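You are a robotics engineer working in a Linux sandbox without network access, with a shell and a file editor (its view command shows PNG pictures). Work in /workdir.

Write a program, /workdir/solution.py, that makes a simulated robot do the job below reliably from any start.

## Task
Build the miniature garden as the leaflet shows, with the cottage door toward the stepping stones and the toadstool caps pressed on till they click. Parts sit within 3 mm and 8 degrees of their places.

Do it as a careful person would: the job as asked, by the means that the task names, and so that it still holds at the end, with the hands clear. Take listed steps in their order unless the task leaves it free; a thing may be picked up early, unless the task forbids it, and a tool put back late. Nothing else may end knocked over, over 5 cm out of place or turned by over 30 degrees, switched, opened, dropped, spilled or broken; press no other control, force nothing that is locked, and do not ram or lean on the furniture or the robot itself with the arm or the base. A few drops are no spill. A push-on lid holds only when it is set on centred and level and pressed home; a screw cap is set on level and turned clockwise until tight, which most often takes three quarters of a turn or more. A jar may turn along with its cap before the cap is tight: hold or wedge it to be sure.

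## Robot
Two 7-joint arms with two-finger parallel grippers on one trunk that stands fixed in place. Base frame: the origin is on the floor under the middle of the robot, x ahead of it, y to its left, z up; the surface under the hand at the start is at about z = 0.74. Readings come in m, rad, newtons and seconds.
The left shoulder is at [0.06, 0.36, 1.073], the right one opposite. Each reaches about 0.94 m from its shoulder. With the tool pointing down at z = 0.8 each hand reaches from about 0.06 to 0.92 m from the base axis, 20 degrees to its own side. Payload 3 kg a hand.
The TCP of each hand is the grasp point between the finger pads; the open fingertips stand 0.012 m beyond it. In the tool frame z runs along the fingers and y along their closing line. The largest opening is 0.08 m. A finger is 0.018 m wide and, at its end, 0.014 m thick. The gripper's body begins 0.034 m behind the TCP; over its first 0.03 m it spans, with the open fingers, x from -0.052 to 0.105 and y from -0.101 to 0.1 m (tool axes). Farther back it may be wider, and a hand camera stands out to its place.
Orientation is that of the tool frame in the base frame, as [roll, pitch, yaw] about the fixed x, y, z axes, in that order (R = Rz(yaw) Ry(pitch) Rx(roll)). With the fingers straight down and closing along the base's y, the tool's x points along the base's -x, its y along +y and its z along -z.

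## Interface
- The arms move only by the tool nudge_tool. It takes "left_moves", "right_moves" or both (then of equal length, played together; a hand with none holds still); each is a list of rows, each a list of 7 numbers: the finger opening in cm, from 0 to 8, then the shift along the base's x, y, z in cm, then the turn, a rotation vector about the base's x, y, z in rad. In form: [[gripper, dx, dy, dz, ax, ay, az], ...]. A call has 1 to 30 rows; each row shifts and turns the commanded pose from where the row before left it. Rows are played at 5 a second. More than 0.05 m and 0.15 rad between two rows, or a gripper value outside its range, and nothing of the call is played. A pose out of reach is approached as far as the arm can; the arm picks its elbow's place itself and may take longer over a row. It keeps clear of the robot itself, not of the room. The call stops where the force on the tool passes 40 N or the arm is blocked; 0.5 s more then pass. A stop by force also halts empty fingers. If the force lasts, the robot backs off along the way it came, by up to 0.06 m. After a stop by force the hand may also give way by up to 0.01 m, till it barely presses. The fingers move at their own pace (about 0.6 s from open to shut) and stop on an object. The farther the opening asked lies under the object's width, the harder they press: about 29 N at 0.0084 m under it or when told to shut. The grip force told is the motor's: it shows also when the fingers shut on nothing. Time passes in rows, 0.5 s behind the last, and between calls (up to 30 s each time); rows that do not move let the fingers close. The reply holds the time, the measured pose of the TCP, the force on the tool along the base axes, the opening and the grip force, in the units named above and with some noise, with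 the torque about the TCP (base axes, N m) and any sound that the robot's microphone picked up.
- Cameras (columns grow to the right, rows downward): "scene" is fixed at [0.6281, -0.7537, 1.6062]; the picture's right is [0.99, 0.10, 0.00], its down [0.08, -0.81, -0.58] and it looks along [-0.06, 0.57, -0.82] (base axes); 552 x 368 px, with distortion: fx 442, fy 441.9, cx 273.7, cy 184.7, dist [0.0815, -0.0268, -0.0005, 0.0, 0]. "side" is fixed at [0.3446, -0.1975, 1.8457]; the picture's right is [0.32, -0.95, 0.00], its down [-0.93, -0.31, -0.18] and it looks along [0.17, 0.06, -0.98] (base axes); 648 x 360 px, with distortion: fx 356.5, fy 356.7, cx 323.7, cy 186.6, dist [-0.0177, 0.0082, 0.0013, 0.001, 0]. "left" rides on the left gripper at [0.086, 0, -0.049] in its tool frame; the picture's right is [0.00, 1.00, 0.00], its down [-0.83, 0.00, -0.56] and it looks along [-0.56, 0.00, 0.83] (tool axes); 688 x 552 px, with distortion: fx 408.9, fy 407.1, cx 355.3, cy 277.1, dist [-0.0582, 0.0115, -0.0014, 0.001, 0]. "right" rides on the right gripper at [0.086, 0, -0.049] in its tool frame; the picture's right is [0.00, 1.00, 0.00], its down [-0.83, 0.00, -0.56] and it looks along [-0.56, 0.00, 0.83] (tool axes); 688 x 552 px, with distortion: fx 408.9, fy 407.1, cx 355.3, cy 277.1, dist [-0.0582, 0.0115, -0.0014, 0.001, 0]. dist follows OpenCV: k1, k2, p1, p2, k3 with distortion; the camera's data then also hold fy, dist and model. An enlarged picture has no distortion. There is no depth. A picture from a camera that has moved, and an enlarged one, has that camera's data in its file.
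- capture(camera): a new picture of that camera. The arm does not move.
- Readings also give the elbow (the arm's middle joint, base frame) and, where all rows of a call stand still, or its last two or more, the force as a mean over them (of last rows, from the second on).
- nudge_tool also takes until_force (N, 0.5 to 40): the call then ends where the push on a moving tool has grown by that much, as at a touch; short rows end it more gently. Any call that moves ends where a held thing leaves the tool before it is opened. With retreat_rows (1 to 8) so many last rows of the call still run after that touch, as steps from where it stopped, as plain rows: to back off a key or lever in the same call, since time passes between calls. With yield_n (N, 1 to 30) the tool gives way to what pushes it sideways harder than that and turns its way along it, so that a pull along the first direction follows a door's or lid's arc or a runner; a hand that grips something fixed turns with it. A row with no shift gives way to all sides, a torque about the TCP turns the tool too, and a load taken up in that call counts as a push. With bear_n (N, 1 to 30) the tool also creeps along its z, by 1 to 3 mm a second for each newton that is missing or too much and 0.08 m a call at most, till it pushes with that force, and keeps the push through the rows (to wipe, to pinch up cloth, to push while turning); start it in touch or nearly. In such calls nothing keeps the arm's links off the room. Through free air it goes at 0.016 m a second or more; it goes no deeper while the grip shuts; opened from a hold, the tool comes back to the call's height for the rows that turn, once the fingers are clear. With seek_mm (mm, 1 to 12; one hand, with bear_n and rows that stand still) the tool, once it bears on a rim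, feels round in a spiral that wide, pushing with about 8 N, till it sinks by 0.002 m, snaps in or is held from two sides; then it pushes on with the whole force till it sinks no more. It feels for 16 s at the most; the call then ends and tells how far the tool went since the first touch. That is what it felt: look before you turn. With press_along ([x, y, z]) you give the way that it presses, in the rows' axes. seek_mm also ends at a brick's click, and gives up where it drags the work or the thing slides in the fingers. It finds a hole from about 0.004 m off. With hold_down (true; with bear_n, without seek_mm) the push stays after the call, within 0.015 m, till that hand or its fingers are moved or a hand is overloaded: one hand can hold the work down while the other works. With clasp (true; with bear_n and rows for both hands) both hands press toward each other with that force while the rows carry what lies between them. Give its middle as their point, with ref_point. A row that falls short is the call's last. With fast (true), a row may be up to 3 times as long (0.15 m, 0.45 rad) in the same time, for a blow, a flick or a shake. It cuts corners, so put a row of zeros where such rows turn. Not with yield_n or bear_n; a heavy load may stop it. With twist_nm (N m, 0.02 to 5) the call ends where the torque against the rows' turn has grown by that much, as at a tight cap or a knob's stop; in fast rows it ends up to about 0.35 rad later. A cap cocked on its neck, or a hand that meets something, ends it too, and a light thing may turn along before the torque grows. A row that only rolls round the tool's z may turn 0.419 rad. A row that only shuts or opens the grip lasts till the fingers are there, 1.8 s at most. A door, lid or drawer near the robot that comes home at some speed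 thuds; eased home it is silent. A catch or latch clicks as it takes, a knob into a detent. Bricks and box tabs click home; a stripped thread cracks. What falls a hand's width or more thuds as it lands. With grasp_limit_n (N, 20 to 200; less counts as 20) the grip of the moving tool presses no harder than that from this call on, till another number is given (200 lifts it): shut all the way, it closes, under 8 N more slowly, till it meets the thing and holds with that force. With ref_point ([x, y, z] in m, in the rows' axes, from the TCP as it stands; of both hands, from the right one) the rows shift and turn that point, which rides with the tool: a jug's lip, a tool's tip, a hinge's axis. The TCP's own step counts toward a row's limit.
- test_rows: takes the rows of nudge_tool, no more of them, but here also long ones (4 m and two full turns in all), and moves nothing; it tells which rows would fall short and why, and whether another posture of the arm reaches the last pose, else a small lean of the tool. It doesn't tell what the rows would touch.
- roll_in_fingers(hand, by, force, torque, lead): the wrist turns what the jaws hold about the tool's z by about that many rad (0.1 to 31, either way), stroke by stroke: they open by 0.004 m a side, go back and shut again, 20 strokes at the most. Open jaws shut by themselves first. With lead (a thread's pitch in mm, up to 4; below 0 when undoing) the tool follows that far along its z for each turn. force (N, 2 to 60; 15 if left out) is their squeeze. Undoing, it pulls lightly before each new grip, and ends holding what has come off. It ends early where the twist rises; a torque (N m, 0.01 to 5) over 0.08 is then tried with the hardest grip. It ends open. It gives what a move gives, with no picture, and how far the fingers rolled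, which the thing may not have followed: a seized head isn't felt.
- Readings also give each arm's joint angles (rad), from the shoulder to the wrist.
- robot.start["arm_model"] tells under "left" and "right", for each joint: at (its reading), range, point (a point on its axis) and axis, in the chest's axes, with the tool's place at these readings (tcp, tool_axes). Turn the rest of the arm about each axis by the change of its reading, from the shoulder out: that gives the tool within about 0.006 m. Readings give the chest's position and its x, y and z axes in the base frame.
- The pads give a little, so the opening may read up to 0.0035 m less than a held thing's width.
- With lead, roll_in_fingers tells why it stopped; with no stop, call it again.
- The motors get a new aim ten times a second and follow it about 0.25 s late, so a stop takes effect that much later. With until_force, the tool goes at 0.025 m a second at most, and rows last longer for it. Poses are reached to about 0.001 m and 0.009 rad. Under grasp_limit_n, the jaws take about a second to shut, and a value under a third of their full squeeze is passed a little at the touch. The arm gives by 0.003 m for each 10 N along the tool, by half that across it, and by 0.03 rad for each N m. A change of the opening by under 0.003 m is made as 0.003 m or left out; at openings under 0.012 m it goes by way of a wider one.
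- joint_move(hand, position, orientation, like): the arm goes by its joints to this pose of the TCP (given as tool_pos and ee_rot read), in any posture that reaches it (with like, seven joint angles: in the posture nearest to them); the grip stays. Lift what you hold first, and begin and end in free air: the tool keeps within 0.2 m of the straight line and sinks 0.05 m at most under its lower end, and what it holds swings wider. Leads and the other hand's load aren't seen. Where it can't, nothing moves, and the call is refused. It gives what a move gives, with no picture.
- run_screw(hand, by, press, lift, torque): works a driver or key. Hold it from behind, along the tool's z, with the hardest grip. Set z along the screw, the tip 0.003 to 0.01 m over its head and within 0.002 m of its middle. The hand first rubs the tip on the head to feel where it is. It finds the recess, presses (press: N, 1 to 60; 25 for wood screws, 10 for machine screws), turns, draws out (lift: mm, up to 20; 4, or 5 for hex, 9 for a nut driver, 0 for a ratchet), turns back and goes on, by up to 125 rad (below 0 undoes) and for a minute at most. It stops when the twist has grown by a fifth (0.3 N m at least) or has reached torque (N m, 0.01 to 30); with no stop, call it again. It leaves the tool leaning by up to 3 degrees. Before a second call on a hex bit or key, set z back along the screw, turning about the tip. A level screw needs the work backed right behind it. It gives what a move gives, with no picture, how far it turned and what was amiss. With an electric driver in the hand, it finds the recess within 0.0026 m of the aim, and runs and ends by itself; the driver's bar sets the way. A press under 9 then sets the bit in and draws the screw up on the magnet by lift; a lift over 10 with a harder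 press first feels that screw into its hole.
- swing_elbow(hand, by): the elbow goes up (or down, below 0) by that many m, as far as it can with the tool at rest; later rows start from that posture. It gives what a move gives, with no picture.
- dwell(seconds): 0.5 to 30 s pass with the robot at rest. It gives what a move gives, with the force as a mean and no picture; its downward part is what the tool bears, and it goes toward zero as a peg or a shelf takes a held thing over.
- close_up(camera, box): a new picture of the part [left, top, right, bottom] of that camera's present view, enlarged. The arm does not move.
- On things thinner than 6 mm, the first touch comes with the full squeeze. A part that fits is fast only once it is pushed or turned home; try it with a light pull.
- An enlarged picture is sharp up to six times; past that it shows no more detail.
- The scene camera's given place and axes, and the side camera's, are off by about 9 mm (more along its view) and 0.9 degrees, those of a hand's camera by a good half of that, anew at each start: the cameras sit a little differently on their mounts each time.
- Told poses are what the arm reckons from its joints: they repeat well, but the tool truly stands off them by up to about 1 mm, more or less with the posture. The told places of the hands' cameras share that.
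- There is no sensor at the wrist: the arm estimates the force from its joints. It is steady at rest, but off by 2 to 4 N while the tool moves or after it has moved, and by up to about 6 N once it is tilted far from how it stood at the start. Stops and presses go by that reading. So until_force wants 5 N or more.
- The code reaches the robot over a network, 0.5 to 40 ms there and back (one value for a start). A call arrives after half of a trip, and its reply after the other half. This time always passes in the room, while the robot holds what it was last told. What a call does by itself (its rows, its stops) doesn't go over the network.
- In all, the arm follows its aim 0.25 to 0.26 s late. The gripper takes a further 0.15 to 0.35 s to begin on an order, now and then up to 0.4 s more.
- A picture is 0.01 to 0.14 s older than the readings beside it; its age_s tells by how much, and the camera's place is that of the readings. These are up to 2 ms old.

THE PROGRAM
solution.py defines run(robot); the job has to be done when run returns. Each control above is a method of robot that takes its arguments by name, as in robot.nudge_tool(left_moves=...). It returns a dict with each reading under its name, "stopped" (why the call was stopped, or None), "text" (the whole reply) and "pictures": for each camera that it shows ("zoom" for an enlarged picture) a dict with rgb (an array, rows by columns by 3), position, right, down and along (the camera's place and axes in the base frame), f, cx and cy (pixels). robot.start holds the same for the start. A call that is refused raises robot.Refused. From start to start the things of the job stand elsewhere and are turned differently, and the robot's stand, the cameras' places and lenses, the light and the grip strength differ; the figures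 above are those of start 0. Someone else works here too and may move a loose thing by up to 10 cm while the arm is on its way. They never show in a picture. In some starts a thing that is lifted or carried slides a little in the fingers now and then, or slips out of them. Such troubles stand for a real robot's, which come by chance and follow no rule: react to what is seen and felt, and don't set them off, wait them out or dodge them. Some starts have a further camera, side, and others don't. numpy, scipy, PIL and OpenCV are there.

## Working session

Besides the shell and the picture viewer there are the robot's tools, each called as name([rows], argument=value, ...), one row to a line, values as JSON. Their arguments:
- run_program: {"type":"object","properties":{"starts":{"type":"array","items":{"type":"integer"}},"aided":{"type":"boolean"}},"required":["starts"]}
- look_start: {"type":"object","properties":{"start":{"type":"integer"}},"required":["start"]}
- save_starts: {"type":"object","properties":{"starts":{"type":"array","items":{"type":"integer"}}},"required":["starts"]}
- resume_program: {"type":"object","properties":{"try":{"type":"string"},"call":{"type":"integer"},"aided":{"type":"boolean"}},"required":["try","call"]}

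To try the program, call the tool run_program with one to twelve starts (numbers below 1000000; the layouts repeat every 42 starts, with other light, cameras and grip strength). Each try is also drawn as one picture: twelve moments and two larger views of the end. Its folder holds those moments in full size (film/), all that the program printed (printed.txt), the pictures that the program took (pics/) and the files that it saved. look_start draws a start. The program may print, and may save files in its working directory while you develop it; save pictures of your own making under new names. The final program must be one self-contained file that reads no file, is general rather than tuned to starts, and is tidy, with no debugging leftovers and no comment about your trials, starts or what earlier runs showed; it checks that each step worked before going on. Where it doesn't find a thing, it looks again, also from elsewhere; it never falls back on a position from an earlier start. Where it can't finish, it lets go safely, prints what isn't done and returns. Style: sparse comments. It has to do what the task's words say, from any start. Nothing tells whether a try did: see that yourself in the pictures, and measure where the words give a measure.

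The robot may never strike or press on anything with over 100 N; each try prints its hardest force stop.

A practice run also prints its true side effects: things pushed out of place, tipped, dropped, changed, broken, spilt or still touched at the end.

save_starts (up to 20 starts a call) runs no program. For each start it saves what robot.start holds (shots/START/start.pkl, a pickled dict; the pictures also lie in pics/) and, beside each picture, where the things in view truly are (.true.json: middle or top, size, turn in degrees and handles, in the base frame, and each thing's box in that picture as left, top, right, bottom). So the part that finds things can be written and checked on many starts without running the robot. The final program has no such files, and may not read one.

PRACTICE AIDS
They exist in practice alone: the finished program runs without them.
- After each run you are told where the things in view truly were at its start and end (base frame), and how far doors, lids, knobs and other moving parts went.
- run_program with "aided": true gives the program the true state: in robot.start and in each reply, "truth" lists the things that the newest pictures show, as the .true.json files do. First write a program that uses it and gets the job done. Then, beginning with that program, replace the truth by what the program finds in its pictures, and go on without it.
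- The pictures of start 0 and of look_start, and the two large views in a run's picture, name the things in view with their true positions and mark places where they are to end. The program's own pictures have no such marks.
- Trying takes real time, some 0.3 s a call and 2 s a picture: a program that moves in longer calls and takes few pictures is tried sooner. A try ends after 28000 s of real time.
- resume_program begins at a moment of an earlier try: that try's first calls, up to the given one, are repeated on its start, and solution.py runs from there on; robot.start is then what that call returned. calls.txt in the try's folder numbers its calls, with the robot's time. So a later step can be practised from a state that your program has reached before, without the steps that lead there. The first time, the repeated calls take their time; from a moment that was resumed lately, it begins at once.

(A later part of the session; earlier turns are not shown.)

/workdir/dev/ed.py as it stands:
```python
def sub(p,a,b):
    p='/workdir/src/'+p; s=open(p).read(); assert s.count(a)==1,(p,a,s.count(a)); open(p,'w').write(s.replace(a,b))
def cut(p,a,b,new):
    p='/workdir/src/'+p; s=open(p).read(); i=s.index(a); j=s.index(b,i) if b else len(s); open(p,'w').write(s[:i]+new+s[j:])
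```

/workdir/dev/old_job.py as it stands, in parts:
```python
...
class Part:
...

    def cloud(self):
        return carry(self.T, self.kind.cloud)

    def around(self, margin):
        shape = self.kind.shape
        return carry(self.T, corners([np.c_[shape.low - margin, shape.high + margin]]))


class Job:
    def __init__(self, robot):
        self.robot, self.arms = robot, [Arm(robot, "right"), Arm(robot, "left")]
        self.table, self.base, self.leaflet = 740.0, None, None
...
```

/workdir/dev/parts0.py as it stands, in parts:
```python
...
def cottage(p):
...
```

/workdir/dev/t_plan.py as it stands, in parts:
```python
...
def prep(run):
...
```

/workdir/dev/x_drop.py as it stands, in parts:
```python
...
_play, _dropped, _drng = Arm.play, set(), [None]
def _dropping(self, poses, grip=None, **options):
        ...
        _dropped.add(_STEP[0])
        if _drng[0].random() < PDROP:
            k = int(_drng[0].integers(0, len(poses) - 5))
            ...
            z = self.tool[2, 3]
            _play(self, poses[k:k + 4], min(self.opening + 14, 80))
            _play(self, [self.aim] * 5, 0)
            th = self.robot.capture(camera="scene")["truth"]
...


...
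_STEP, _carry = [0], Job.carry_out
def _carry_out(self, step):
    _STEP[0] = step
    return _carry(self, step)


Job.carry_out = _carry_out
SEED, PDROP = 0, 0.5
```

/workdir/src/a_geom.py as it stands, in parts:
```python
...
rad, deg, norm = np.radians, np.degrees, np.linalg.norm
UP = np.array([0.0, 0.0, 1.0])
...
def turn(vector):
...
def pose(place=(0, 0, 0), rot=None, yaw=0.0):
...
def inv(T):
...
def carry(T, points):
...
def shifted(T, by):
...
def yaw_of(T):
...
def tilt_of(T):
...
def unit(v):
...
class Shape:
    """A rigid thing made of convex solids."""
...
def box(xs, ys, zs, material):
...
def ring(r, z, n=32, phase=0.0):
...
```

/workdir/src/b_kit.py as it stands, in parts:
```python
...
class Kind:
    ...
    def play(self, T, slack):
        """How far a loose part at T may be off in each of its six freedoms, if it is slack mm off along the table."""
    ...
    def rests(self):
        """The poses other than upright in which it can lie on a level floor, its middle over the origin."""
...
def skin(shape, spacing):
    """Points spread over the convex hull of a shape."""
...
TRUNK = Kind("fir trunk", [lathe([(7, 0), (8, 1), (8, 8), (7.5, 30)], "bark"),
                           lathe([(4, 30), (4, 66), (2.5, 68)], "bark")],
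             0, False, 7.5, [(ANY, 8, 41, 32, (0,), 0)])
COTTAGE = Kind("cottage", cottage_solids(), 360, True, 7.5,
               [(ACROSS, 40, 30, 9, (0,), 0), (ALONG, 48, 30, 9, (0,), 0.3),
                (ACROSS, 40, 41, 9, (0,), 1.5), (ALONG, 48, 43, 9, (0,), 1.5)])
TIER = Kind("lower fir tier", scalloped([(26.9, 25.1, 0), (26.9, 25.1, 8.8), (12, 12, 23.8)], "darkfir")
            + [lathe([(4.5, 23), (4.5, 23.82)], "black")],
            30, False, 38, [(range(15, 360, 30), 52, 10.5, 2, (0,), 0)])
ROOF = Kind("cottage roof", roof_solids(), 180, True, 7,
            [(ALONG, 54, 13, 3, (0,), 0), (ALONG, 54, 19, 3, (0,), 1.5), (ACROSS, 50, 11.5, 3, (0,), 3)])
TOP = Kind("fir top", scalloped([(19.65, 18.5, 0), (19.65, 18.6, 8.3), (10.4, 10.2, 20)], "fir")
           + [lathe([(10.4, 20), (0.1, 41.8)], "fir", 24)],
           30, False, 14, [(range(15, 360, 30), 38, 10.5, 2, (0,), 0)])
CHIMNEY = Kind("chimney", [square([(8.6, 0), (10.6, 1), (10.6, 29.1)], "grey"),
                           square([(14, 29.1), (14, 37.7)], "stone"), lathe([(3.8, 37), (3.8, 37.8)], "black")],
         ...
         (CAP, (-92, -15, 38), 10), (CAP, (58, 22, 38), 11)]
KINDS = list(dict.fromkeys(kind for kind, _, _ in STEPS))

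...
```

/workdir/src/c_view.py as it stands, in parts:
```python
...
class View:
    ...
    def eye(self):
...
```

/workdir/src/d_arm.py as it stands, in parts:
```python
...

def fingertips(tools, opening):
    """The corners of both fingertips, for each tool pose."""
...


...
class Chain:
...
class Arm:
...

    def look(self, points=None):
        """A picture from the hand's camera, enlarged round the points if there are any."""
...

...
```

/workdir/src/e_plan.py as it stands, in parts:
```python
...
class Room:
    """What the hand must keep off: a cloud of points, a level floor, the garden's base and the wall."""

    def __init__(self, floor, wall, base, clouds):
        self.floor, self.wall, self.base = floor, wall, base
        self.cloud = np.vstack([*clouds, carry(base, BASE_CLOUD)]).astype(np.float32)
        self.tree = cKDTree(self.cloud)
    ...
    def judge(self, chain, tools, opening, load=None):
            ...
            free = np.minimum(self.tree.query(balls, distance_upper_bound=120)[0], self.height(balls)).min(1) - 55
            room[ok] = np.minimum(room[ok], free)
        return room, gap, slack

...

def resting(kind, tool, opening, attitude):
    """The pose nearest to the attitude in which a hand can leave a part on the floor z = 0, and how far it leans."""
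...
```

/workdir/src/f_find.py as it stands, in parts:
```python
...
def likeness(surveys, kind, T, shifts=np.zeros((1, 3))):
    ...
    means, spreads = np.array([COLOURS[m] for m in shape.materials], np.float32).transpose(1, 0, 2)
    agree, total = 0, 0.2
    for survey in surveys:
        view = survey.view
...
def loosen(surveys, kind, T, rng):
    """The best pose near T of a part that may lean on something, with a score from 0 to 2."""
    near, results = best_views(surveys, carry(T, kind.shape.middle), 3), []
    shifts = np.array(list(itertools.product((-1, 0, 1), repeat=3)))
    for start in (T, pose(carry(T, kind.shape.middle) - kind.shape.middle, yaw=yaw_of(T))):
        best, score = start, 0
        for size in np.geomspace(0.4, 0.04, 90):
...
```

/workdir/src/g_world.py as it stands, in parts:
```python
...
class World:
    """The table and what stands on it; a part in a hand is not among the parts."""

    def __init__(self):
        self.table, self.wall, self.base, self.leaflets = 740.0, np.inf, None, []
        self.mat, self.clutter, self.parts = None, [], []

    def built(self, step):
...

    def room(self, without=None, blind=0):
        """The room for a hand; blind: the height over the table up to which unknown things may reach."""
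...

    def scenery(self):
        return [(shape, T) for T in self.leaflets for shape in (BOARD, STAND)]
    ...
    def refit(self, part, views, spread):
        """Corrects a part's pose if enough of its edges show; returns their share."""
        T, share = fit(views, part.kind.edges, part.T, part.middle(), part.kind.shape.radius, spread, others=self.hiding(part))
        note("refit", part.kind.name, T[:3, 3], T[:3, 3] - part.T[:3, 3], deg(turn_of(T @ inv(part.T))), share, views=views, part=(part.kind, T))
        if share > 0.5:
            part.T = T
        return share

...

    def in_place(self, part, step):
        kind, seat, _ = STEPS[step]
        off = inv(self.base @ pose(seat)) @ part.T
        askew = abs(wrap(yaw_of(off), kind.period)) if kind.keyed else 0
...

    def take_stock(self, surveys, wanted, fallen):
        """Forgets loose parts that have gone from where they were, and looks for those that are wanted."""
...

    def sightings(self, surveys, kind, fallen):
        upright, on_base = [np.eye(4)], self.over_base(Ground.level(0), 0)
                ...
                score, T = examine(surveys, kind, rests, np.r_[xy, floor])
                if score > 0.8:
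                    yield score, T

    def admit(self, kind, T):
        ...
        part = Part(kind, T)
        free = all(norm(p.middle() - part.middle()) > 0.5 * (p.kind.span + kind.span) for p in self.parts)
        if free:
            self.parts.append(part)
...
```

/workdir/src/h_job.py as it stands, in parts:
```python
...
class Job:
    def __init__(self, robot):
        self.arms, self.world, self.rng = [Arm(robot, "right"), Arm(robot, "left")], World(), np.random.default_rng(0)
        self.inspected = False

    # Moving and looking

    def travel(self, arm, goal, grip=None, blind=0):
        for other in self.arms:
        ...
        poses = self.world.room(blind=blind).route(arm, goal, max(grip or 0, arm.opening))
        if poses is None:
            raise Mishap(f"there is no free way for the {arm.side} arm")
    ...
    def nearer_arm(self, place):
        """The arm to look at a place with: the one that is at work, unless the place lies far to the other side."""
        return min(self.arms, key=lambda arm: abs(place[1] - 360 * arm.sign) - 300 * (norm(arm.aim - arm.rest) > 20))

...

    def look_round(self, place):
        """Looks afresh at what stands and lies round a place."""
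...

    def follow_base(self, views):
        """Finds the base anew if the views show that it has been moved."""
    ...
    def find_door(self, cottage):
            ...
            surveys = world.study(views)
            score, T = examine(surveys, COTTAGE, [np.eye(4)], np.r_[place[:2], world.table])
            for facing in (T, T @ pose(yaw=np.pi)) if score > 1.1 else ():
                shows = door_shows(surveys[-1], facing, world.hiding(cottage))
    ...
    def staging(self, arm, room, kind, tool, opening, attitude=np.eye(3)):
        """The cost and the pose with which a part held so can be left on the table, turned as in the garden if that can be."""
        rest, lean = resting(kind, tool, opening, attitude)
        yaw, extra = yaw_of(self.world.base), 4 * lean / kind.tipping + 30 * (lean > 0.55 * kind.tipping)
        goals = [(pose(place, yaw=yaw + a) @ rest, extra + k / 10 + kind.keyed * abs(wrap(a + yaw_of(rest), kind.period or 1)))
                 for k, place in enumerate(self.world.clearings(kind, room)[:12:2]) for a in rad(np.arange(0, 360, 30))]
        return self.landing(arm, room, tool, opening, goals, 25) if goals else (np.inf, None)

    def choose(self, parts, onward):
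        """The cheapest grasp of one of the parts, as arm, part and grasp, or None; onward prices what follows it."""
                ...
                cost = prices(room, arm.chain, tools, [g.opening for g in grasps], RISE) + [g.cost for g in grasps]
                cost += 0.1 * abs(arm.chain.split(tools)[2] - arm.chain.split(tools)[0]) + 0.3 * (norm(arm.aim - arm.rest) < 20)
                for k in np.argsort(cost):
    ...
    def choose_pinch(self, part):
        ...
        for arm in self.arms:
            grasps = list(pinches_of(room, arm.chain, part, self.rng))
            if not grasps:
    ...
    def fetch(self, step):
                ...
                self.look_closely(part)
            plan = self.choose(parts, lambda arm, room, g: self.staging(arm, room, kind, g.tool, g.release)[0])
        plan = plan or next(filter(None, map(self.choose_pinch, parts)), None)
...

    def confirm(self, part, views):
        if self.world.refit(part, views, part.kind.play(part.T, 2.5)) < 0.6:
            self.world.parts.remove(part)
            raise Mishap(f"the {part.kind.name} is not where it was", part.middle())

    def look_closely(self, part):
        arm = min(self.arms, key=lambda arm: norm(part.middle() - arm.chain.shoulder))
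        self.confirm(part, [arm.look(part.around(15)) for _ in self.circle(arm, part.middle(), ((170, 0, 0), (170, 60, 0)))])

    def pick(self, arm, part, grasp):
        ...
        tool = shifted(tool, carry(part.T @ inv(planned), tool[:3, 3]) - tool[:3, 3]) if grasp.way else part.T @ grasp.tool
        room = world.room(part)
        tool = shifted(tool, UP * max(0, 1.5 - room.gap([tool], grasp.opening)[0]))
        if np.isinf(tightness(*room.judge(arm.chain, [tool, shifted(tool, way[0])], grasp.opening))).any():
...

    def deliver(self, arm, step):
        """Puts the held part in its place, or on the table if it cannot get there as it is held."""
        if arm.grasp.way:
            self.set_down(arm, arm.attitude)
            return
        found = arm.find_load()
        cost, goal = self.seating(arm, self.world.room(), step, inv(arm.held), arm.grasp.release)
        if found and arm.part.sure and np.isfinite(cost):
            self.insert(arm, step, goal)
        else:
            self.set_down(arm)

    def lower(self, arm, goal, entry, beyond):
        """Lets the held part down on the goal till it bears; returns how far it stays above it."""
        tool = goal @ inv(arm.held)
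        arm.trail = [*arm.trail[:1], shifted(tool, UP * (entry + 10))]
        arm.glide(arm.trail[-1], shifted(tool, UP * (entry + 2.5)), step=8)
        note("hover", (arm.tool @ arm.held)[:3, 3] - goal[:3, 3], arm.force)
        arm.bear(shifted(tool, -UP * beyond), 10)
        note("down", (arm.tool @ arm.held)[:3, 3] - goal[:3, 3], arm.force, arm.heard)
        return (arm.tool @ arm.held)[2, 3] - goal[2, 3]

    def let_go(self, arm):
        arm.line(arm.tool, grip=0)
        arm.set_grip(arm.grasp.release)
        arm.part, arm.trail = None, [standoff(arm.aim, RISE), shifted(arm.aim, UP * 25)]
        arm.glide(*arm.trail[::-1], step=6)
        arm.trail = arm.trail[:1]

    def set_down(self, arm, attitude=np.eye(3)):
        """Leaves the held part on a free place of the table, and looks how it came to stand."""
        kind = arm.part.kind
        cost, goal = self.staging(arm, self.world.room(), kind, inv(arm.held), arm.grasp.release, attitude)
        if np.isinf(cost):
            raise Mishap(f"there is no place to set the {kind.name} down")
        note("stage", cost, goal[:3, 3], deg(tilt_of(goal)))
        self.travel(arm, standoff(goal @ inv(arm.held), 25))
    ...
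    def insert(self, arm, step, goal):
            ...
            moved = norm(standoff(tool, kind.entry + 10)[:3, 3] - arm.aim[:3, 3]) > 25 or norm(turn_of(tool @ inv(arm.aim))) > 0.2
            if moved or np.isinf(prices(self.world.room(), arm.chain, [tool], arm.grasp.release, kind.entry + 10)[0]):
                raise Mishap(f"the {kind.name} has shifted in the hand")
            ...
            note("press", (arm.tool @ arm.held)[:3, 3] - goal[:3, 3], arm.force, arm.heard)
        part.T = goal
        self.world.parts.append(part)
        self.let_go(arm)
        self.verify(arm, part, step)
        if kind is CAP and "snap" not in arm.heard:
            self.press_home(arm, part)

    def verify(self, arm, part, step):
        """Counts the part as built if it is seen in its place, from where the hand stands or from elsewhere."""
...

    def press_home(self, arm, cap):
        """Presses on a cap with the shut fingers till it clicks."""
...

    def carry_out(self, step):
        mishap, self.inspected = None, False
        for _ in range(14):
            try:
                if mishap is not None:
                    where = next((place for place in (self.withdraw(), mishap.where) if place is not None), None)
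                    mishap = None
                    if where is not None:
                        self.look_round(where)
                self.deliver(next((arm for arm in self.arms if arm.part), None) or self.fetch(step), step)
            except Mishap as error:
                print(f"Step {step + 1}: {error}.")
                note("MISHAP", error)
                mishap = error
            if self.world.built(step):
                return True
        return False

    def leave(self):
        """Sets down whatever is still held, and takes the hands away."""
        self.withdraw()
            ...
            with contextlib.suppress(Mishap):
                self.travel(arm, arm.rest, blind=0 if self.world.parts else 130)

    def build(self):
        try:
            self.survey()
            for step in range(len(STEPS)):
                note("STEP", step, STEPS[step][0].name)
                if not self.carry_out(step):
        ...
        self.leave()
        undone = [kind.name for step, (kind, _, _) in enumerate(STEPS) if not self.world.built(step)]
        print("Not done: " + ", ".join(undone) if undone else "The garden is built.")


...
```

```bash
cd /workdir/dev; cp -r ../src /tmp/src_014; python3 - <<'E'
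from ed import *
sub('f_find.py','''    agree, total = 0, 0.2
''','''    agree, total = np.zeros(len(shifts)), 0.2
''')
sub('f_find.py','''    near, results = best_views(surveys, carry(T, kind.shape.middle), 3), []
''','''    near, results = best_views(surveys, carry(T, kind.shape.middle), 3), [(0, T)]
''')
sub('f_find.py','''    for start in (T, pose(carry(T, kind.shape.middle) - kind.shape.middle, yaw=yaw_of(T))):
''','''    for start in (T, pose(carry(T, kind.shape.middle) - kind.shape.middle, yaw=yaw_of(T))) if near else ():
''')
sub('g_world.py','''    """The table and what stands on it; a part in a hand is not among the parts."""
''','''    """The table and what stands on it; a part in a hand is not among the parts.

    refuted: parts that were believed to be there, but did not show from close by.
    """
''')
sub('g_world.py','''        self.mat, self.clutter, self.parts = None, [], []
''','''        self.mat, self.clutter, self.parts, self.refuted = None, [], [], []
        self.rng = np.random.default_rng(0)
''')
cut('g_world.py','    def room(','    def scenery','''    def room(self, without=None, blind=0, leeway=0, extra=()):
        """The room for a hand; blind: the height over the table up to which unknown things may reach."""
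        clouds = [carry(p.T, p.kind.cloud) for p in self.parts if p is not without]
        clouds += [*self.clutter, *extra, *(carry(T, LEAFLET_CLOUD) for T in self.leaflets)]
        return Room(self.table + blind, self.wall, np.eye(4) if self.base is None else self.base, clouds, leeway)

''')
sub('g_world.py','''        T, share = fit(views, part.kind.edges, part.T, part.middle(), part.kind.shape.radius, spread, others=self.hiding(part))
''','''        about = part.middle() if part.step is None else part.T[:3, 3]
        T, share = fit(views, part.kind.edges, part.T, about, part.kind.shape.radius, spread, others=self.hiding(part))
''')
sub('g_world.py','''        if share > 0.5:
            part.T = T
''','''        if share > 0.45:
            part.T = T
''')
cut('g_world.py','    def take_stock(','    def sightings','''    def take_stock(self, surveys, wanted, fallen, least=1.0):
        """Forgets loose parts that have gone from where they were, and looks for those that are wanted."""
        for part in self.loose():
            near = best_views(surveys, part.middle(), 3)
            if len(near) > 1 and likeness(near, part.kind, part.T, Ground.shifts(4, 2)).max() < 0.42:
                note("gone", part.kind.name, part.T[:3, 3])
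                self.parts.remove(part)
        for s in surveys:
            s.odd[s.view.covered([(p.kind.shape, p.T) for p in self.loose()], 1)] = 0
        for kind in (CAP, ROOF, TIER, TOP, BRIDGE, TRUNK, FENCE, COTTAGE, LAMP, STEM, CHIMNEY):
            missing, doubtful = wanted.count(kind) - sum(p.kind is kind for p in self.parts), []
            for score, T in self.sightings(surveys, kind, fallen) if missing > 0 else ():
                note("sighting", kind.name, T[:3, 3], deg(yaw_of(T)), deg(tilt_of(T)), score)
                doubtful.append((score, T))
                if score > (1.4 if fallen else 1.25):
                    missing -= self.admit(kind, T)
                if not missing:
                    break
            if fallen and missing > 0:
                leaning = [loosen(surveys, kind, T, self.rng) for _, T in sorted(doubtful, key=lambda found: -found[0])[:4]]
                doubtful += [(score - 0.15, T) for score, T in leaning]
            for score, T in sorted(doubtful, key=lambda found: -found[0]):
                if missing > 0 and score > (1.25 if self.was_refuted(Part(kind, T)) % 2 else least):
                    note("doubtful", kind.name, T[:3, 3], deg(tilt_of(T)), score)
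                    missing -= self.admit(kind, T)

    def was_refuted(self, part):
        return sum(p.kind is part.kind and norm(p.middle() - part.middle()) < 20 for p in self.refuted)

''')
sub('g_world.py','''                if missing > 0 and score > (1.25 if self.was_refuted(Part(kind, T)) % 2 else least):
''','''                if missing > 0 and score > (least if len(surveys) > 4 or not self.was_refuted(Part(kind, T)) else 1.25):
''')
sub('g_world.py','''                if score > 0.8:
                    yield score, T
''','''                if score > 0.7 and self.vacant(Part(kind, T)):
                    yield score, T

    def vacant(self, part):
        return all(norm(p.middle() - part.middle()) > 0.5 * (p.kind.span + part.kind.span) for p in self.parts)
''')
sub('g_world.py','''        free = all(norm(p.middle() - part.middle()) > 0.5 * (p.kind.span + kind.span) for p in self.parts)
''','''        free = self.vacant(part)
''')
sub('e_plan.py','''    def __init__(self, floor, wall, base, clouds):
        self.floor, self.wall, self.base = floor, wall, base
''','''    def __init__(self, floor, wall, base, clouds, leeway):
        self.floor, self.wall, self.base, self.leeway = floor, wall, base, leeway
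''')
sub('e_plan.py','''            room[ok] = np.minimum(room[ok], free)
''','''            room[ok] = np.minimum(room[ok], free) + self.leeway
''')
sub('e_plan.py','''    """What the hand must keep off: a cloud of points, a level floor, the garden's base and the wall."""
''','''    """What the hand must keep off: a cloud of points, a level floor, the garden's base and the wall.

    leeway is added to all clearances, so that a plan under way is not given up over a small correction.
    """
''')
sub('d_arm.py','''def fingertips(''','''def hand_cloud(opening, boxes):
    """Points spread over the fingers and the boxes."""
    finger = FINGER + [[0], [opening / 2], [0]]
    pieces = [(b, 3.0) for b in (*finger, *finger * [[1], [-1], [1]])] + [(b, 8.0) for b in boxes]
    return np.vstack([skin(Shape([box(*b, "")]), spacing) for b, spacing in pieces])


def fingertips(''')
sub('d_arm.py','''    def look(self, points=None):''','''    def cloud(self):
        """Points spread over the hand, its load and the forearm."""
        boxes = self.chain.body if self.part is None else [*self.chain.body, self.load()]
        sphere = np.vstack([ring(55 * np.cos(a), 55 * np.sin(a), 16) for a in np.linspace(-1.4, 1.4, 8)])
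        balls = self.chain.balls(self.joints[None])[0]
        return np.vstack([carry(self.tool, hand_cloud(self.opening, boxes)), *(balls[:, None] + sphere)])

    def resting(self):
        return norm(self.aim - self.rest) < 20

    def look(self, points=None):''')
sub('d_arm.py','''    def resting(self):''','''    def parked(self):''')
sub('e_plan.py','''def resting(kind,''','''def passings(room, giver, taker, kind, tool, opening, rng):
    """Ways to pass a part from a tool pose in its frame to the other hand: cost, pose in the air and new grasp."""
    away = [tool @ pose(-UP * d) for d in (0, 10, 20)]
    if min(hand_distance(carry(inv(T), kind.cloud), opening, giver.body) for T in away) < 1:
        return
    hand = hand_cloud(opening, giver.body)
    hand = np.vstack([carry(tool, hand), *(carry(T, hand[hand[:, 2] > -20]) for T in away[1:])])
    attitudes = Rotation.random(2000, random_state=rng).as_matrix()
    for grasp in sorted(grasps_of(room, Part(kind, pose(UP * 2000))), key=lambda g: g.cost):
        free = np.inf
        for d in (0, 10, 20, 40):
            if free > 2.5:
                free = min(free, hand_distance(carry(inv(grasp.tool @ pose(-UP * d)), hand), grasp.opening, taker.body))
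        one, other = attitudes @ tool[:3, 2], attitudes @ grasp.tool[:3, 2]
        usable = (one[:, 2] < -0.1) & (other[:, 2] < -0.1) & ((other - one)[:, 1] * giver.shoulder[1] > 0.7 * norm(other - one, axis=1) * 360)
        if free > 2.5 and usable.any():
            poses = np.array([pose((x, 0, 940), R) for R in attitudes[usable] for x in (520, 620)])
            slack = np.min([chain.solve(poses @ T @ pose(-UP * d))[1] for chain, T in ((giver, tool), (taker, grasp.tool))
                            for d in (0, 70)], axis=0)
            if slack.max() > 0.2:
                yield grasp.cost + max(0, 6 - free), poses[slack.argmax()], grasp


def resting(kind,''')
sub('e_plan.py',"((other - one)[:, 1] * giver.shoulder[1] > 0.7 * norm(other - one, axis=1) * 360)","(unit(other - one)[:, 1] * np.sign(giver.shoulder[1]) > 0.7)")
h='h_job.py'
sub(h,'''        self.arms, self.world, self.rng = [Arm(robot, "right"), Arm(robot, "left")], World(), np.random.default_rng(0)
        self.inspected = False
''','''        self.arms, self.world, self.inspected = [Arm(robot, "right"), Arm(robot, "left")], World(), False

    def other(self, arm):
        return self.arms[arm is self.arms[0]]
''')
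cut(h,'    def travel(','        if poses is None:','''    def travel(self, arm, goal, grip=None, blind=0, alone=True):
        other = self.other(arm)
        if alone and not other.parked():
            self.travel(other, other.rest, None, blind, False)
        room = self.world.room(blind=blind, extra=[] if other.parked() else [other.cloud()])
        poses = room.route(arm, goal, max(grip or 0, arm.opening))
''')
sub(h,"- 300 * (norm(arm.aim - arm.rest) > 20))","+ 300 * arm.parked())")
sub(h,"0.3 * (norm(arm.aim - arm.rest) < 20)","0.3 * arm.parked()")
sub(h,"part, self.rng))","part, self.world.rng))")
sub(h,'''                self.travel(arm, arm.rest, blind=0 if self.world.parts else 130)
''','''                self.travel(arm, arm.rest, None, 0 if self.world.parts else 130, False)
''')
cut(h,'    def look_round(','    def follow_base','''    def look_round(self, place, spare=()):
        """Looks afresh at what stands and lies round a place; spare: kinds to look for besides the missing ones."""
        world, arm = self.world, self.nearer_arm(place)
        views = list(self.watch(arm, np.r_[place[:2], world.table], ((300, 0, 15), (280, 60, 0), (280, -60, 0)), 70))
        self.follow_base(views)
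        world.take_stock(world.study(views), [*self.wanted(), *spare], True, 1.25 if spare else 1.0)

''')
sub(h,'''            score, T = examine(surveys, COTTAGE, [np.eye(4)], np.r_[place[:2], world.table])
''','''            score, T = examine(surveys, COTTAGE, [np.eye(4)], cottage.T[:3, 3])
''')
sub(h,'''        rest, lean = resting(kind, tool, opening, attitude)
        yaw, extra = yaw_of(self.world.base), 4 * lean / kind.tipping + 30 * (lean > 0.55 * kind.tipping)
''','''        rest, lean = resting(kind, tool, opening, attitude)
        yaw, extra = yaw_of(self.world.base), 4 * lean / kind.tipping
        if lean > 0.55 * kind.tipping:
            yaw, extra = self.world.rng.uniform(0, 7), extra + 30
''')
sub(h,'''    def choose(self, parts, onward):''','''    def passing(self, arm, room, kind, tool, opening):
        """The cost, the pose in the air and the grasp with which the other hand can take over a part held so."""
        ways = passings(room, arm.chain, self.other(arm).chain, kind, tool, opening, self.world.rng)
        return min(itertools.islice(ways, 3), key=lambda way: way[0], default=(np.inf, None, None))

    def righting(self, arm, room, kind, tool, opening):
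        """What it costs to bring a part held so into a pose from which it can be put in."""
        cost = self.staging(arm, room, kind, tool, opening)[0]
        return cost if cost < 10 else min(cost, 10 + self.passing(arm, room, kind, tool, opening)[0])

    def choose(self, parts, onward):''')
sub(h,"self.staging(arm, room, kind, g.tool, g.release)[0])","self.righting(arm, room, kind, g.tool, g.release))")
cut(h,'    def confirm(','    def look_closely','''    def confirm(self, part, views):
        world = self.world
        if world.refit(part, views, part.kind.play(part.T, 2.5)) < (0.6 if world.was_refuted(part) < 2 else 0.45):
            world.parts.remove(part)
            world.refuted.append(part)
            raise Mishap(f"the {part.kind.name} is not where it was", part.middle())

''')
sub(h,'''        room = world.room(part)
        tool = shifted''','''        room = world.room(part, leeway=1)
        tool = shifted''')
cut(h,'    def deliver(','    def lower(','''    def deliver(self, arm, step):
        """Puts the held part in its place; if it cannot get there as it is held, in the other hand or on the table."""
        if arm.grasp.way:
            return self.set_down(arm, arm.attitude)
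        if not arm.find_load():
            return self.set_down(arm)
        room, hold = self.world.room(leeway=1), (inv(arm.held), arm.grasp.release)
        cost, goal = self.seating(arm, room, step, *hold)
        if arm.part.sure and np.isfinite(cost):
            return self.insert(arm, step, goal)
        if self.staging(arm, room, arm.part.kind, *hold)[0] > 10:
            cost, goal, grasp = self.passing(arm, room, arm.part.kind, *hold)
            if np.isfinite(cost):
                return self.hand_over(arm, goal, grasp)
        return self.set_down(arm)

    def hand_over(self, giver, meeting, grasp):
        taker, part, planned = self.other(giver), giver.part, giver.held
        note("hand over", meeting[:3, 3], grasp.family, (meeting @ inv(planned))[:3, 2], (meeting @ grasp.tool)[:3, 2])
        self.travel(giver, meeting @ inv(planned))
        if giver.find_load() and norm(giver.held[:3, 3] - planned[:3, 3]) > 4:
            raise Mishap(f"the {part.kind.name} has shifted in the hand")
        tool = giver.tool @ giver.held @ grasp.tool
        self.travel(taker, tool @ pose(-UP * 70), grasp.opening, alone=False)
        taker.enter(tool)
        taker.set_grip(0)
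        note("taken", taker.opening, grasp.width, taker.force, taker.joints, giver.joints)
        if abs(taker.opening + 1 - grasp.width) > 2.5:
            taker.set_grip(grasp.opening)
            raise Mishap(f"the {part.kind.name} was not taken over")
        giver.set_grip(giver.grasp.release)
        taker.part, taker.grasp, taker.held, taker.trail = part, grasp, inv(grasp.tool), []
        giver.part, giver.trail = None, []
        giver.glide(giver.aim @ pose(-UP * 70), step=6)

''')
sub(h,'''np.isinf(prices(self.world.room(), arm.chain, [tool]''','''np.isinf(prices(self.world.room(leeway=1.5), arm.chain, [tool]''')
sub(h,'''        part.T = goal
        self.world.parts.append(part)
        self.let_go(arm)
        self.verify(arm, part, step)
''','''        part.T, part.step = goal, step
        self.world.parts.append(part)
        self.let_go(arm)
        self.verify(part, [arm.look(part.around(6))])
''')
cut(h,'    def verify(','    def press_home','''    def verify(self, part, views):
        """Counts a built part as loose again if these views and closer ones show it askew, or if it turns up elsewhere."""
        world, put, place = self.world, part.T, part.middle()
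        spin = 0.03 if part.kind.period else 1e-4
        if world.refit(part, views, (0.8, 0.8, 0.5, 0.015, 0.015, spin)) > 0.6 and world.in_place(part):
            return
        part.T, views = put, list(self.watch(self.nearer_arm(place), place, ((170, 50, 0), (170, -50, 0))))
        world.refit_base(views, (1, 1, 0.3, 1e-4, 1e-4, 0.005), put[:3, 3])
        put, fits = part.T, []
        for spread in ((1.5, 1.5, 3, 0.02, 0.02, spin), (1, 1, 1, 0.08, 0.08, 2 * spin)):
            fits.append((world.refit(part, views, spread), part.T))
            part.T = put
        share, part.T = max(fits, key=lambda result: result[0])
        if share > 0.55 and not world.in_place(part):
            part.step = None
            raise Mishap(f"the {part.kind.name} does not sit well")
        if share <= 0.55:
            part.T, loose = put, len(world.loose(part.kind))
            self.look_round(place, [part.kind])
            if len(world.loose(part.kind)) > loose:
                world.parts.remove(part)
                raise Mishap(f"the {part.kind.name} has left its place")

    def inspect(self):
        """Looks the garden over from three sides and checks each part that carries no other."""
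        world = self.world
        middle = carry(world.base, UP * 40)
        views = list(self.watch(self.nearer_arm(middle), middle, ((250, 0, 0), (250, 90, 0), (250, -90, 0))))
        self.follow_base(views)
        for step in set(range(len(STEPS))) - {on for _, _, on in STEPS} - {STEPS.index(s) for s in STEPS if s[0] is TIER}:
            with contextlib.suppress(Mishap):
                self.verify(world.built(step), views)

''')
sub(h,"set(range(len(STEPS))) - {on for _, _, on in STEPS} - {STEPS.index(s) for s in STEPS if s[0] is TIER}","TOPMOST")
sub('b_kit.py','''KINDS = list''','''TOPMOST = [step for step, (_, (x, y, _), _) in enumerate(STEPS) if all(s[:2] != (x, y) for _, s, _ in STEPS[step + 1:])]
KINDS = list''')
sub('g_world.py','''    def in_place(self, part, step):
        kind, seat, _ = STEPS[step]
''','''    def in_place(self, part):
        kind, seat, _ = STEPS[part.step]
''')
cut(h,'    def carry_out(','    def leave','''    def carry_out(self, step):
        mishap, self.inspected = None, False
        for _ in range(16):
            if self.world.built(step):
                return
            try:
                if mishap is not None:
                    where = next((place for place in (self.withdraw(), mishap.where) if place is not None), None)
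                    mishap = None
                    if where is not None:
                        self.look_round(where)
                self.deliver(next((arm for arm in self.arms if arm.part), None) or self.fetch(step), step)
            except Mishap as error:
                print(f"Step {step + 1}: {error}.")
                note("MISHAP", error)
                mishap = error
        if not self.world.built(step):
            raise Mishap(f"the {STEPS[step][0].name} could not be put in")

''')
cut(h,'''            for step in range(len(STEPS)):
                note("STEP"''','''        except Mishap as error:
            print(f"Stopped''','''            for _ in range(3):
                for step in range(len(STEPS)):
                    note("STEP", step, STEPS[step][0].name)
                    self.carry_out(step)
                self.inspect()
                if not self.undone():
                    break
''')
sub(h,'''        undone = [kind.name for step, (kind, _, _) in enumerate(STEPS) if not self.world.built(step)]
        print("Not done: " + ", ".join(undone) if undone else "The garden is built.")
''','''        print("Not done: " + ", ".join(self.undone()) if self.undone() else "The garden is built.")
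''')
sub(h,'''    def build(self):''','''    def undone(self):
        return [kind.name for step, (kind, _, _) in enumerate(STEPS) if not self.world.built(step)]

    def build(self):''')
E
cat > t_pass.py <<'E'
from t_plan import *
def note(*w,**k):
    if w[0]=='chosen': LAST[0]=w[1]
LAST=[0]
j,w=prep('012_start3'); w.parts=[]; w.base=pose((520,-300,740)); rng=np.random.default_rng(1)
for kind in KINDS[int(sys.argv[1])::2]:
    for T in kind.rests():
        if kind in(TRUNK,STEM,LAMP,TOP) and tilt_of(T)>3: continue
        p=Part(kind,pose((560,100,740),yaw=rng.uniform(0,7))@T); w.parts=[p]; t=time.time()
        plan=j.choose([p],lambda arm,room,g:j.righting(arm,room,kind,g.tool,g.release)); out=''
        if plan:
            a,_,g=plan; room=w.room(p); st=j.staging(a,room,kind,g.tool,g.release)[0]; out=f'{a.side} {g.family[:3]} stage {st:.0f}'
            if st>10:
                c,M,g2=j.passing(a,room,kind,g.tool,g.release)
                if g2: out+=f' pass {c:.1f} {g2.family[:4]} {(M@g.tool)[:3,2]} {(M@g2.tool)[:3,2]}'
        print(kind.name,deg(tilt_of(T)).round(),round(LAST[0],1),out,round(time.time()-t),'s',flush=True)
E
(timeout 550 python3 t_pass.py 0 > /tmp/p1.txt 2>&1 & timeout 550 python3 t_pass.py 1 > /tmp/p2.txt 2>&1; wait); cat /tmp/p1.txt /tmp/p2.txt
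```

```text
fir trunk 91.0 0 left (8, 41, 70) stage 1 2 s
lower fir tier 180.0 0 right (52, 10.5, -160) stage inf pass 3.9 (52, 10.5, -40, 0) [-0.53  0.84 -0.13] [-0.15 -0.89 -0.44] 65 s
lower fir tier 135.0 0 left (52, 10.5, -145) stage 39 pass 1.3 (52, 10.5, -20, 0) [-0.28 -0.89 -0.35] [-0.34  0.92 -0.17] 41 s
fir top 119.0 0 left (38, 10.5, -130) stage 39 pass 2.7 (38, 10.5, 0, 0) [-0.35 -0.93 -0.11] [-0.35  0.86 -0.36] 40 s
lamp post 91.0 0 left (13, 46, 75) stage 2 7 s
lamp post 87.0 0  0 s
picket fence 98.0 0 left (54, 20, -115) stage 46 pass 0.0 (4, 19, 0, 0) [-0.51 -0.84 -0.18] [-0.5   0.85 -0.18] 56 s
cottage 90.0 0 left (48, 30, 85) stage 4 12 s
cottage 90.0 0 left (48, 30, 80) stage 3 12 s
cottage 89.0 0 right (40, 41, 75) stage 2 13 s
cottage 89.0 0 left (40, 30, 65) stage 3 15 s
cottage 45.0 0 right (48, 30, 45) stage 0 1 s
cottage 180.0 0 left (40, 30, -170) stage inf pass 7.2 (48, 43, 50, 0) [-0.43 -0.88 -0.2 ] [-0.29  0.92 -0.27] 49 s
cottage roof 141.0 0 left (54, 13, -140) stage 41 pass 5.1 (50, 11.5, 20, 0) [-0.34 -0.93 -0.14] [-0.27  0.91 -0.3 ] 67 s
cottage roof 90.0 0 right (50, 11.5, 80) stage 4 9 s
chimney 87.0 0 left (14, 28, 65) stage 3 9 s
chimney 180.0 0 right (14, 28, -180) stage inf pass 8.7 (14, 28, 50, 0) [-0.35  0.92 -0.16] [-0.38 -0.89 -0.26] 8 s
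footbridge 90.0 0 right (66, 9, 75) stage 4 15 s
footbridge 175.0 0 right (66, 9, -140) stage 39 pass 1.3 (26, 21, -20, 0) [-0.38  0.92 -0.11] [-0.22 -0.91 -0.34] 108 s
footbridge 106.0 0 right (26, 21, 80) stage 3 7 s
footbridge 90.0 0 right (26, 21, 80) stage 3 5 s
toadstool stem 88.0 0 right (17, 18.5, 65) stage 4 36 s
toadstool stem 100.0 0 left (17, 18.5, 85) stage 36 41 s
```

```bash
cd /workdir/dev; cat > t_pass2.py <<'E'
from t_plan import *
import cProfile,pstats
j,w=prep('012_start3'); w.parts=[]; w.base=pose((520,-300,740)); rng=np.random.default_rng(1)
kind=CAP; p=Part(kind,pose((560,100,740))@kind.rests()[0]); w.parts=[p]; room=w.room(p)
G=grasps_of(room,p); fam={g.family:g for g in G}; print(len(G),len(fam))
def go():
  for f,g in list(fam.items())[::3]:
    t=time.time(); c,M,g2=j.passing(j.arms[0],room,kind,g.tool,g.release); print(f,round(g.cost,1),c,g2 and g2.family,round(time.time()-t,1))
cProfile.run('go()','/tmp/prof'); pstats.Stats('/tmp/prof').sort_stats('cumtime').print_stats(9)
E
timeout 500 python3 t_pass2.py | cut -c1-140
```

```text
254 29
(32, 10.5, -180, 0, 0) 1.2 3.8933333333333353 (32, 10.5, 40, 0, 0) 4.9
(32, 10.5, -165, 0, 0) 1.2 3.8933333333333318 (32, 10.5, 40, 0, 0) 5.8
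(32, 10.5, 165, 0, 0) 2.3 4.7706073697408025 (32, 10.5, 40, 0, 0) 5.2
(32, 10.5, 155, 0, 0) 3.3 4.6716998990376775 (32, 10.5, 40, 0, 0) 4.6
(32, 10.5, -130, 0, 0) 4.0 0.49333333333333174 (32, 10.5, -10, 0, 0) 1.0
(32, 10.5, 120, 0, 0) 6.1 3.509809786478676 (32, 10.5, 20, 0, 0) 0.9
(32, 10.5, -150, 0, 0) 1.7 2.4399999999999955 (32, 10.5, -30, 0, 0) 4.1
(32, 10.5, -135, 0, 0) 3.2 0.49333333333333174 (32, 10.5, 10, 0, 0) 1.9
(32, 10.5, 135, 0, 0) 6.6 1.6680019442240406 (32, 10.5, 20, 0, 0) 2.7
(32, 10.5, -120, 0, 0) 6.1 0.0 (32, 10.5, 0, 0, 0) 0.4
Thu Dec 24 15:57:49 2026    /tmp/prof

         19227474 function calls (19215688 primitive calls) in 31.409 seconds

   Ordered by: cumulative time
   List reduced from 205 to 9 due to restriction <9>

   ncalls  tottime  percall  cumtime  percall filename:lineno(function)
        1    0.000    0.000   31.409   31.409 {built-in method builtins.exec}
        1    0.000    0.000   31.409   31.409 <string>:1(<module>)
        1    0.000    0.000   31.409   31.409 /workdir/dev/t_pass2.py:6(go)
       40    0.395    0.010   31.408    0.785 /workdir/src/e_plan.py:169(passings)
       10    0.000    0.000   31.406    3.141 /workdir/src/h_job.py:201(passing)
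 11796/10    0.004    0.000   31.406    3.141 {built-in method builtins.min}
     2052    5.132    0.003   26.386    0.013 /workdir/src/d_arm.py:95(solve)
    51300    5.826    0.000   11.573    0.000 /workdir/src/d_arm.py:75(forward)
```

```bash
cd /workdir/dev; python3 - <<'E'
from ed import *
cut('e_plan.py','def passings(','def resting(','''def passing(room, giver, taker, kind, tool, opening, rng):
    """How a part with a tool at this pose in its frame can go to the other hand: cost, pose in the air and new grasp."""
    away = [tool @ pose(-UP * d) for d in (0, 10, 20)]
    hand, ways = hand_cloud(opening, giver.body), []
    hand = np.vstack([carry(tool, hand), *(carry(T, hand[hand[:, 2] > -20]) for T in away[1:])])
    if min(hand_distance(carry(inv(T), kind.cloud), opening, giver.body) for T in away) > 1:
        for grasp in grasps_of(room, Part(kind, pose(UP * 2000))):
            free, facing = np.inf, -tool[:3, 2] @ grasp.tool[:3, 2]
            for d in (0, 10, 20, 40):
                if free > 2.5 and facing < 0.8:
                    free = min(free, hand_distance(carry(inv(grasp.tool @ pose(-UP * d)), hand), grasp.opening, taker.body))
            if 2.5 < free < np.inf:
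                ways.append((grasp.cost + max(0, 6 - free) + 6 * max(facing, 0), grasp))
    attitudes = Rotation.random(4000, random_state=rng).as_matrix()
    for cost, grasp in sorted(ways, key=lambda way: way[0])[:24]:
        one, other = attitudes @ tool[:3, 2], attitudes @ grasp.tool[:3, 2]
        usable = (np.maximum(one[:, 2], other[:, 2]) < -0.2) & (unit(other - one)[:, 1] * np.sign(giver.shoulder[1]) > 0.7)
        if usable.any():
            poses = np.array([pose((x, 0, 940), R) for R in attitudes[usable][:40] for x in (520, 620)])
            slack = np.min([chain.solve(poses @ T @ pose(-UP * d))[1] for chain, T in ((giver, tool), (taker, grasp.tool))
                            for d in (0, 70)], axis=0)
            if slack.max() > 0.2:
                return cost, poses[slack.argmax()], grasp
    return np.inf, None, None


''')
cut('h_job.py','    def passing(','    def righting','''    def passing(self, arm, room, kind, tool, opening):
        return passing(room, arm.chain, self.other(arm).chain, kind, tool, opening, self.world.rng)

''')
E
(timeout 550 python3 t_pass.py 0 > /tmp/p1.txt 2>&1 & timeout 550 python3 t_pass.py 1 > /tmp/p2.txt 2>&1; wait); cat /tmp/p1.txt /tmp/p2.txt | grep -vE "stage [0-9] "
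```

```text
lower fir tier 180.0 0 left (52, 10.5, -150) stage 38 pass 6.2 (52, 10.5, 30, 0) [-0.41 -0.87 -0.27] [-0.27  0.93 -0.26] 23 s
lower fir tier 135.0 0 left (52, 10.5, -145) stage 39 pass 5.8 (52, 10.5, 30, 0) [-0.29 -0.9  -0.32] [-0.27  0.87 -0.42] 20 s
fir top 119.0 0 left (38, 10.5, -130) stage 39 pass 7.0 (38, 10.5, 10, 0) [-0.27 -0.89 -0.36] [-0.27  0.92 -0.3 ] 21 s
lamp post 87.0 0  0 s
picket fence 98.0 0 left (54, 20, -115) stage 46 pass 2.5 (4, 19, 0, 0) [-0.34 -0.87 -0.37] [-0.53  0.81 -0.26] 41 s
picket fence 180.0 0 left (54, 20, -135) stage 51 pass 6.1 (4, 19, -30, 0) [-0.15 -0.85 -0.5 ] [-0.28  0.92 -0.27] 74 s
toadstool cap 171.0 0 left (32, 10.5, -150) stage 40 37 s
cottage 180.0 0 left (40, 30, -180) stage 43 pass 12.3 (48, 43, 60, 0) [-0.57 -0.79 -0.21] [-0.25  0.9  -0.35] 24 s
cottage roof 141.0 0 left (54, 13, 145) stage 39 pass 13.2 (50, 11.5, 40, 0) [-0.24 -0.92 -0.31] [-0.37  0.88 -0.3 ] 31 s
chimney 180.0 0 right (14, 28, -180) stage inf pass 12.5 (14, 28, 50, 0) [-0.3   0.89 -0.35] [-0.28 -0.92 -0.26] 5 s
footbridge 175.0 0 right (66, 9, -140) stage 39 pass 6.4 (26, 21, 30, 0) [-0.31  0.9  -0.31] [-0.22 -0.92 -0.31] 37 s
toadstool stem 100.0 0 left (17, 18.5, 85) stage 36 26 s
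```

```bash
cd /workdir/dev; python3 - <<'E'
from ed import *
cut('e_plan.py','    attitudes = Rotation.random','    return np.inf, None, None','''    leans = [Rotation.from_euler("yxz", a, degrees=True).as_matrix()
             for a in itertools.product((20, 40, 55), (-8, 0, 8), (-20, 0, 20))]
    for cost, grasp in sorted(ways, key=lambda way: way[0])[:30]:
        one, other = tool[:3, 2], grasp.tool[:3, 2]
        y, z = unit(other - one) * np.sign(giver.shoulder[1]), -unit(other + one)
        poses = np.array([pose((x, 0, 940), R @ [np.cross(y, z), y, z]) for R in leans for x in (480, 560, 640)])
        tools = [(chain, poses @ T @ pose(-UP * d)) for chain, T in ((giver, tool), (taker, grasp.tool)) for d in (0, 70)]
        slack = np.min([np.minimum(chain.solve(T)[1], -2 * T[:, 2, 2]) for chain, T in tools], axis=0)
        if slack.max() > 0.2:
            return cost + 10 * max(0, 0.4 - slack.max()), poses[slack.argmax()], grasp
''')
sub('e_plan.py','def passing(room, giver, taker, kind, tool, opening, rng):','def passing(room, giver, taker, kind, tool, opening):')
cut('h_job.py','    def passing(','    def righting','')
sub('h_job.py','10 + self.passing(arm, room, kind, tool, opening)[0])','10 + passing(room, arm.chain, self.other(arm).chain, kind, tool, opening)[0])')
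sub('h_job.py','self.passing(arm, room, arm.part.kind, *hold)','passing(room, arm.chain, self.other(arm).chain, arm.part.kind, *hold)')
E
sed -i 's/j.passing(a,room,kind/passing(room,a.chain,j.other(a).chain,kind/' t_pass.py
(timeout 550 python3 t_pass.py 0 > /tmp/p1.txt 2>&1 & timeout 550 python3 t_pass.py 1 > /tmp/p2.txt 2>&1; wait); cat /tmp/p1.txt /tmp/p2.txt | grep -vE "stage [0-9] "
```

```text
lower fir tier 180.0 0 left (52, 10.5, -155) stage inf pass 6.5 (52, 10.5, 30, 0) [-0.33 -0.92 -0.23] [-0.33  0.92 -0.23] 14 s
lower fir tier 135.0 0 left (52, 10.5, -140) stage 38 pass 6.1 (52, 10.5, -10, 0) [-0.32 -0.92 -0.22] [-0.32  0.92 -0.22] 15 s
fir top 119.0 0 left (38, 10.5, -130) stage 39 pass 6.6 (38, 10.5, 0, 0) [-0.35 -0.91 -0.24] [-0.35  0.91 -0.24] 15 s
lamp post 87.0 0  0 s
picket fence 98.0 0 left (54, 20, -115) stage 46 pass 2.5 (4, 19, 0, 0) [-0.35 -0.84 -0.41] [-0.35  0.84 -0.41] 78 s
picket fence 180.0 0 left (54, 20, -135) stage 50 pass 5.0 (4, 19, 0, 0) [-0.31 -0.92 -0.22] [-0.31  0.92 -0.22] 76 s
toadstool cap 171.0 0 left (32, 10.5, -135) stage 39 pass 4.6 (32, 10.5, 0, 0) [-0.31 -0.92 -0.22] [-0.31  0.92 -0.22] 21 s
cottage 180.0 0 left (40, 30, -180) stage 43 pass 11.1 (48, 43, 50, 0) [-0.35 -0.91 -0.24] [-0.35  0.91 -0.24] 31 s
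cottage roof 141.0 0 right (54, 13, 140) stage 39 pass 10.0 (50, 11.5, 30, 0) [-0.34  0.91 -0.24] [-0.34 -0.91 -0.24] 51 s
chimney 180.0 0 right (14, 28, -180) stage inf pass 12.5 (14, 28, 50, 0) [-0.35  0.91 -0.24] [-0.35 -0.91 -0.24] 8 s
footbridge 175.0 0 left (66, 9, -135) stage 40 pass 4.8 (26, 21, 0, 0) [-0.31 -0.92 -0.22] [-0.31  0.92 -0.22] 23 s
toadstool stem 100.0 0 left (17, 18.5, 85) stage 36 26 s
```

```bash
cd /workdir/dev; python3 - <<'E'
s=open('x_drop.py').read()
s=s.replace('''            _play(self, poses[k:k + 4], min(self.opening + 14, 80))
''','''            here = self.aim
            tipped = shifted(here, UP * 35) @ pose(rot=turn((0, _drng[0].uniform(0.7, 1.2), 0)))
            if _drng[0].random() < PTIP and k > 2 and (np.array(_JOB[0].world.room().judge(self.chain, self.chain.between(here, tipped, 20, 0.2), 60, self.load())).min(1) > (12, 12, 0.1)).all():
                self.line(tipped)
                _play(self, [self.aim] * 4, min(self.opening + 30, 80))
            else:
                _play(self, poses[k:k + 4], min(self.opening + 14, 80))
''').replace("    _STEP[0] = step\n","    _STEP[0], _JOB[0] = step, self\n").replace("SEED, PDROP = 0, 0.5","SEED, PDROP, PTIP, _JOB = 1, 0.5, 0.7, [None]")
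s=s.replace("_drng[0].random() < PDROP:","_drng[0].random() < (0.9 if self.part.kind in (CAP, FENCE, ROOF) else 0.3):")
open('x_drop.py','w').write(s)
E
cd ..; python3 dev/build.py dev/x_drop.py
```

```text
2094 lines
```

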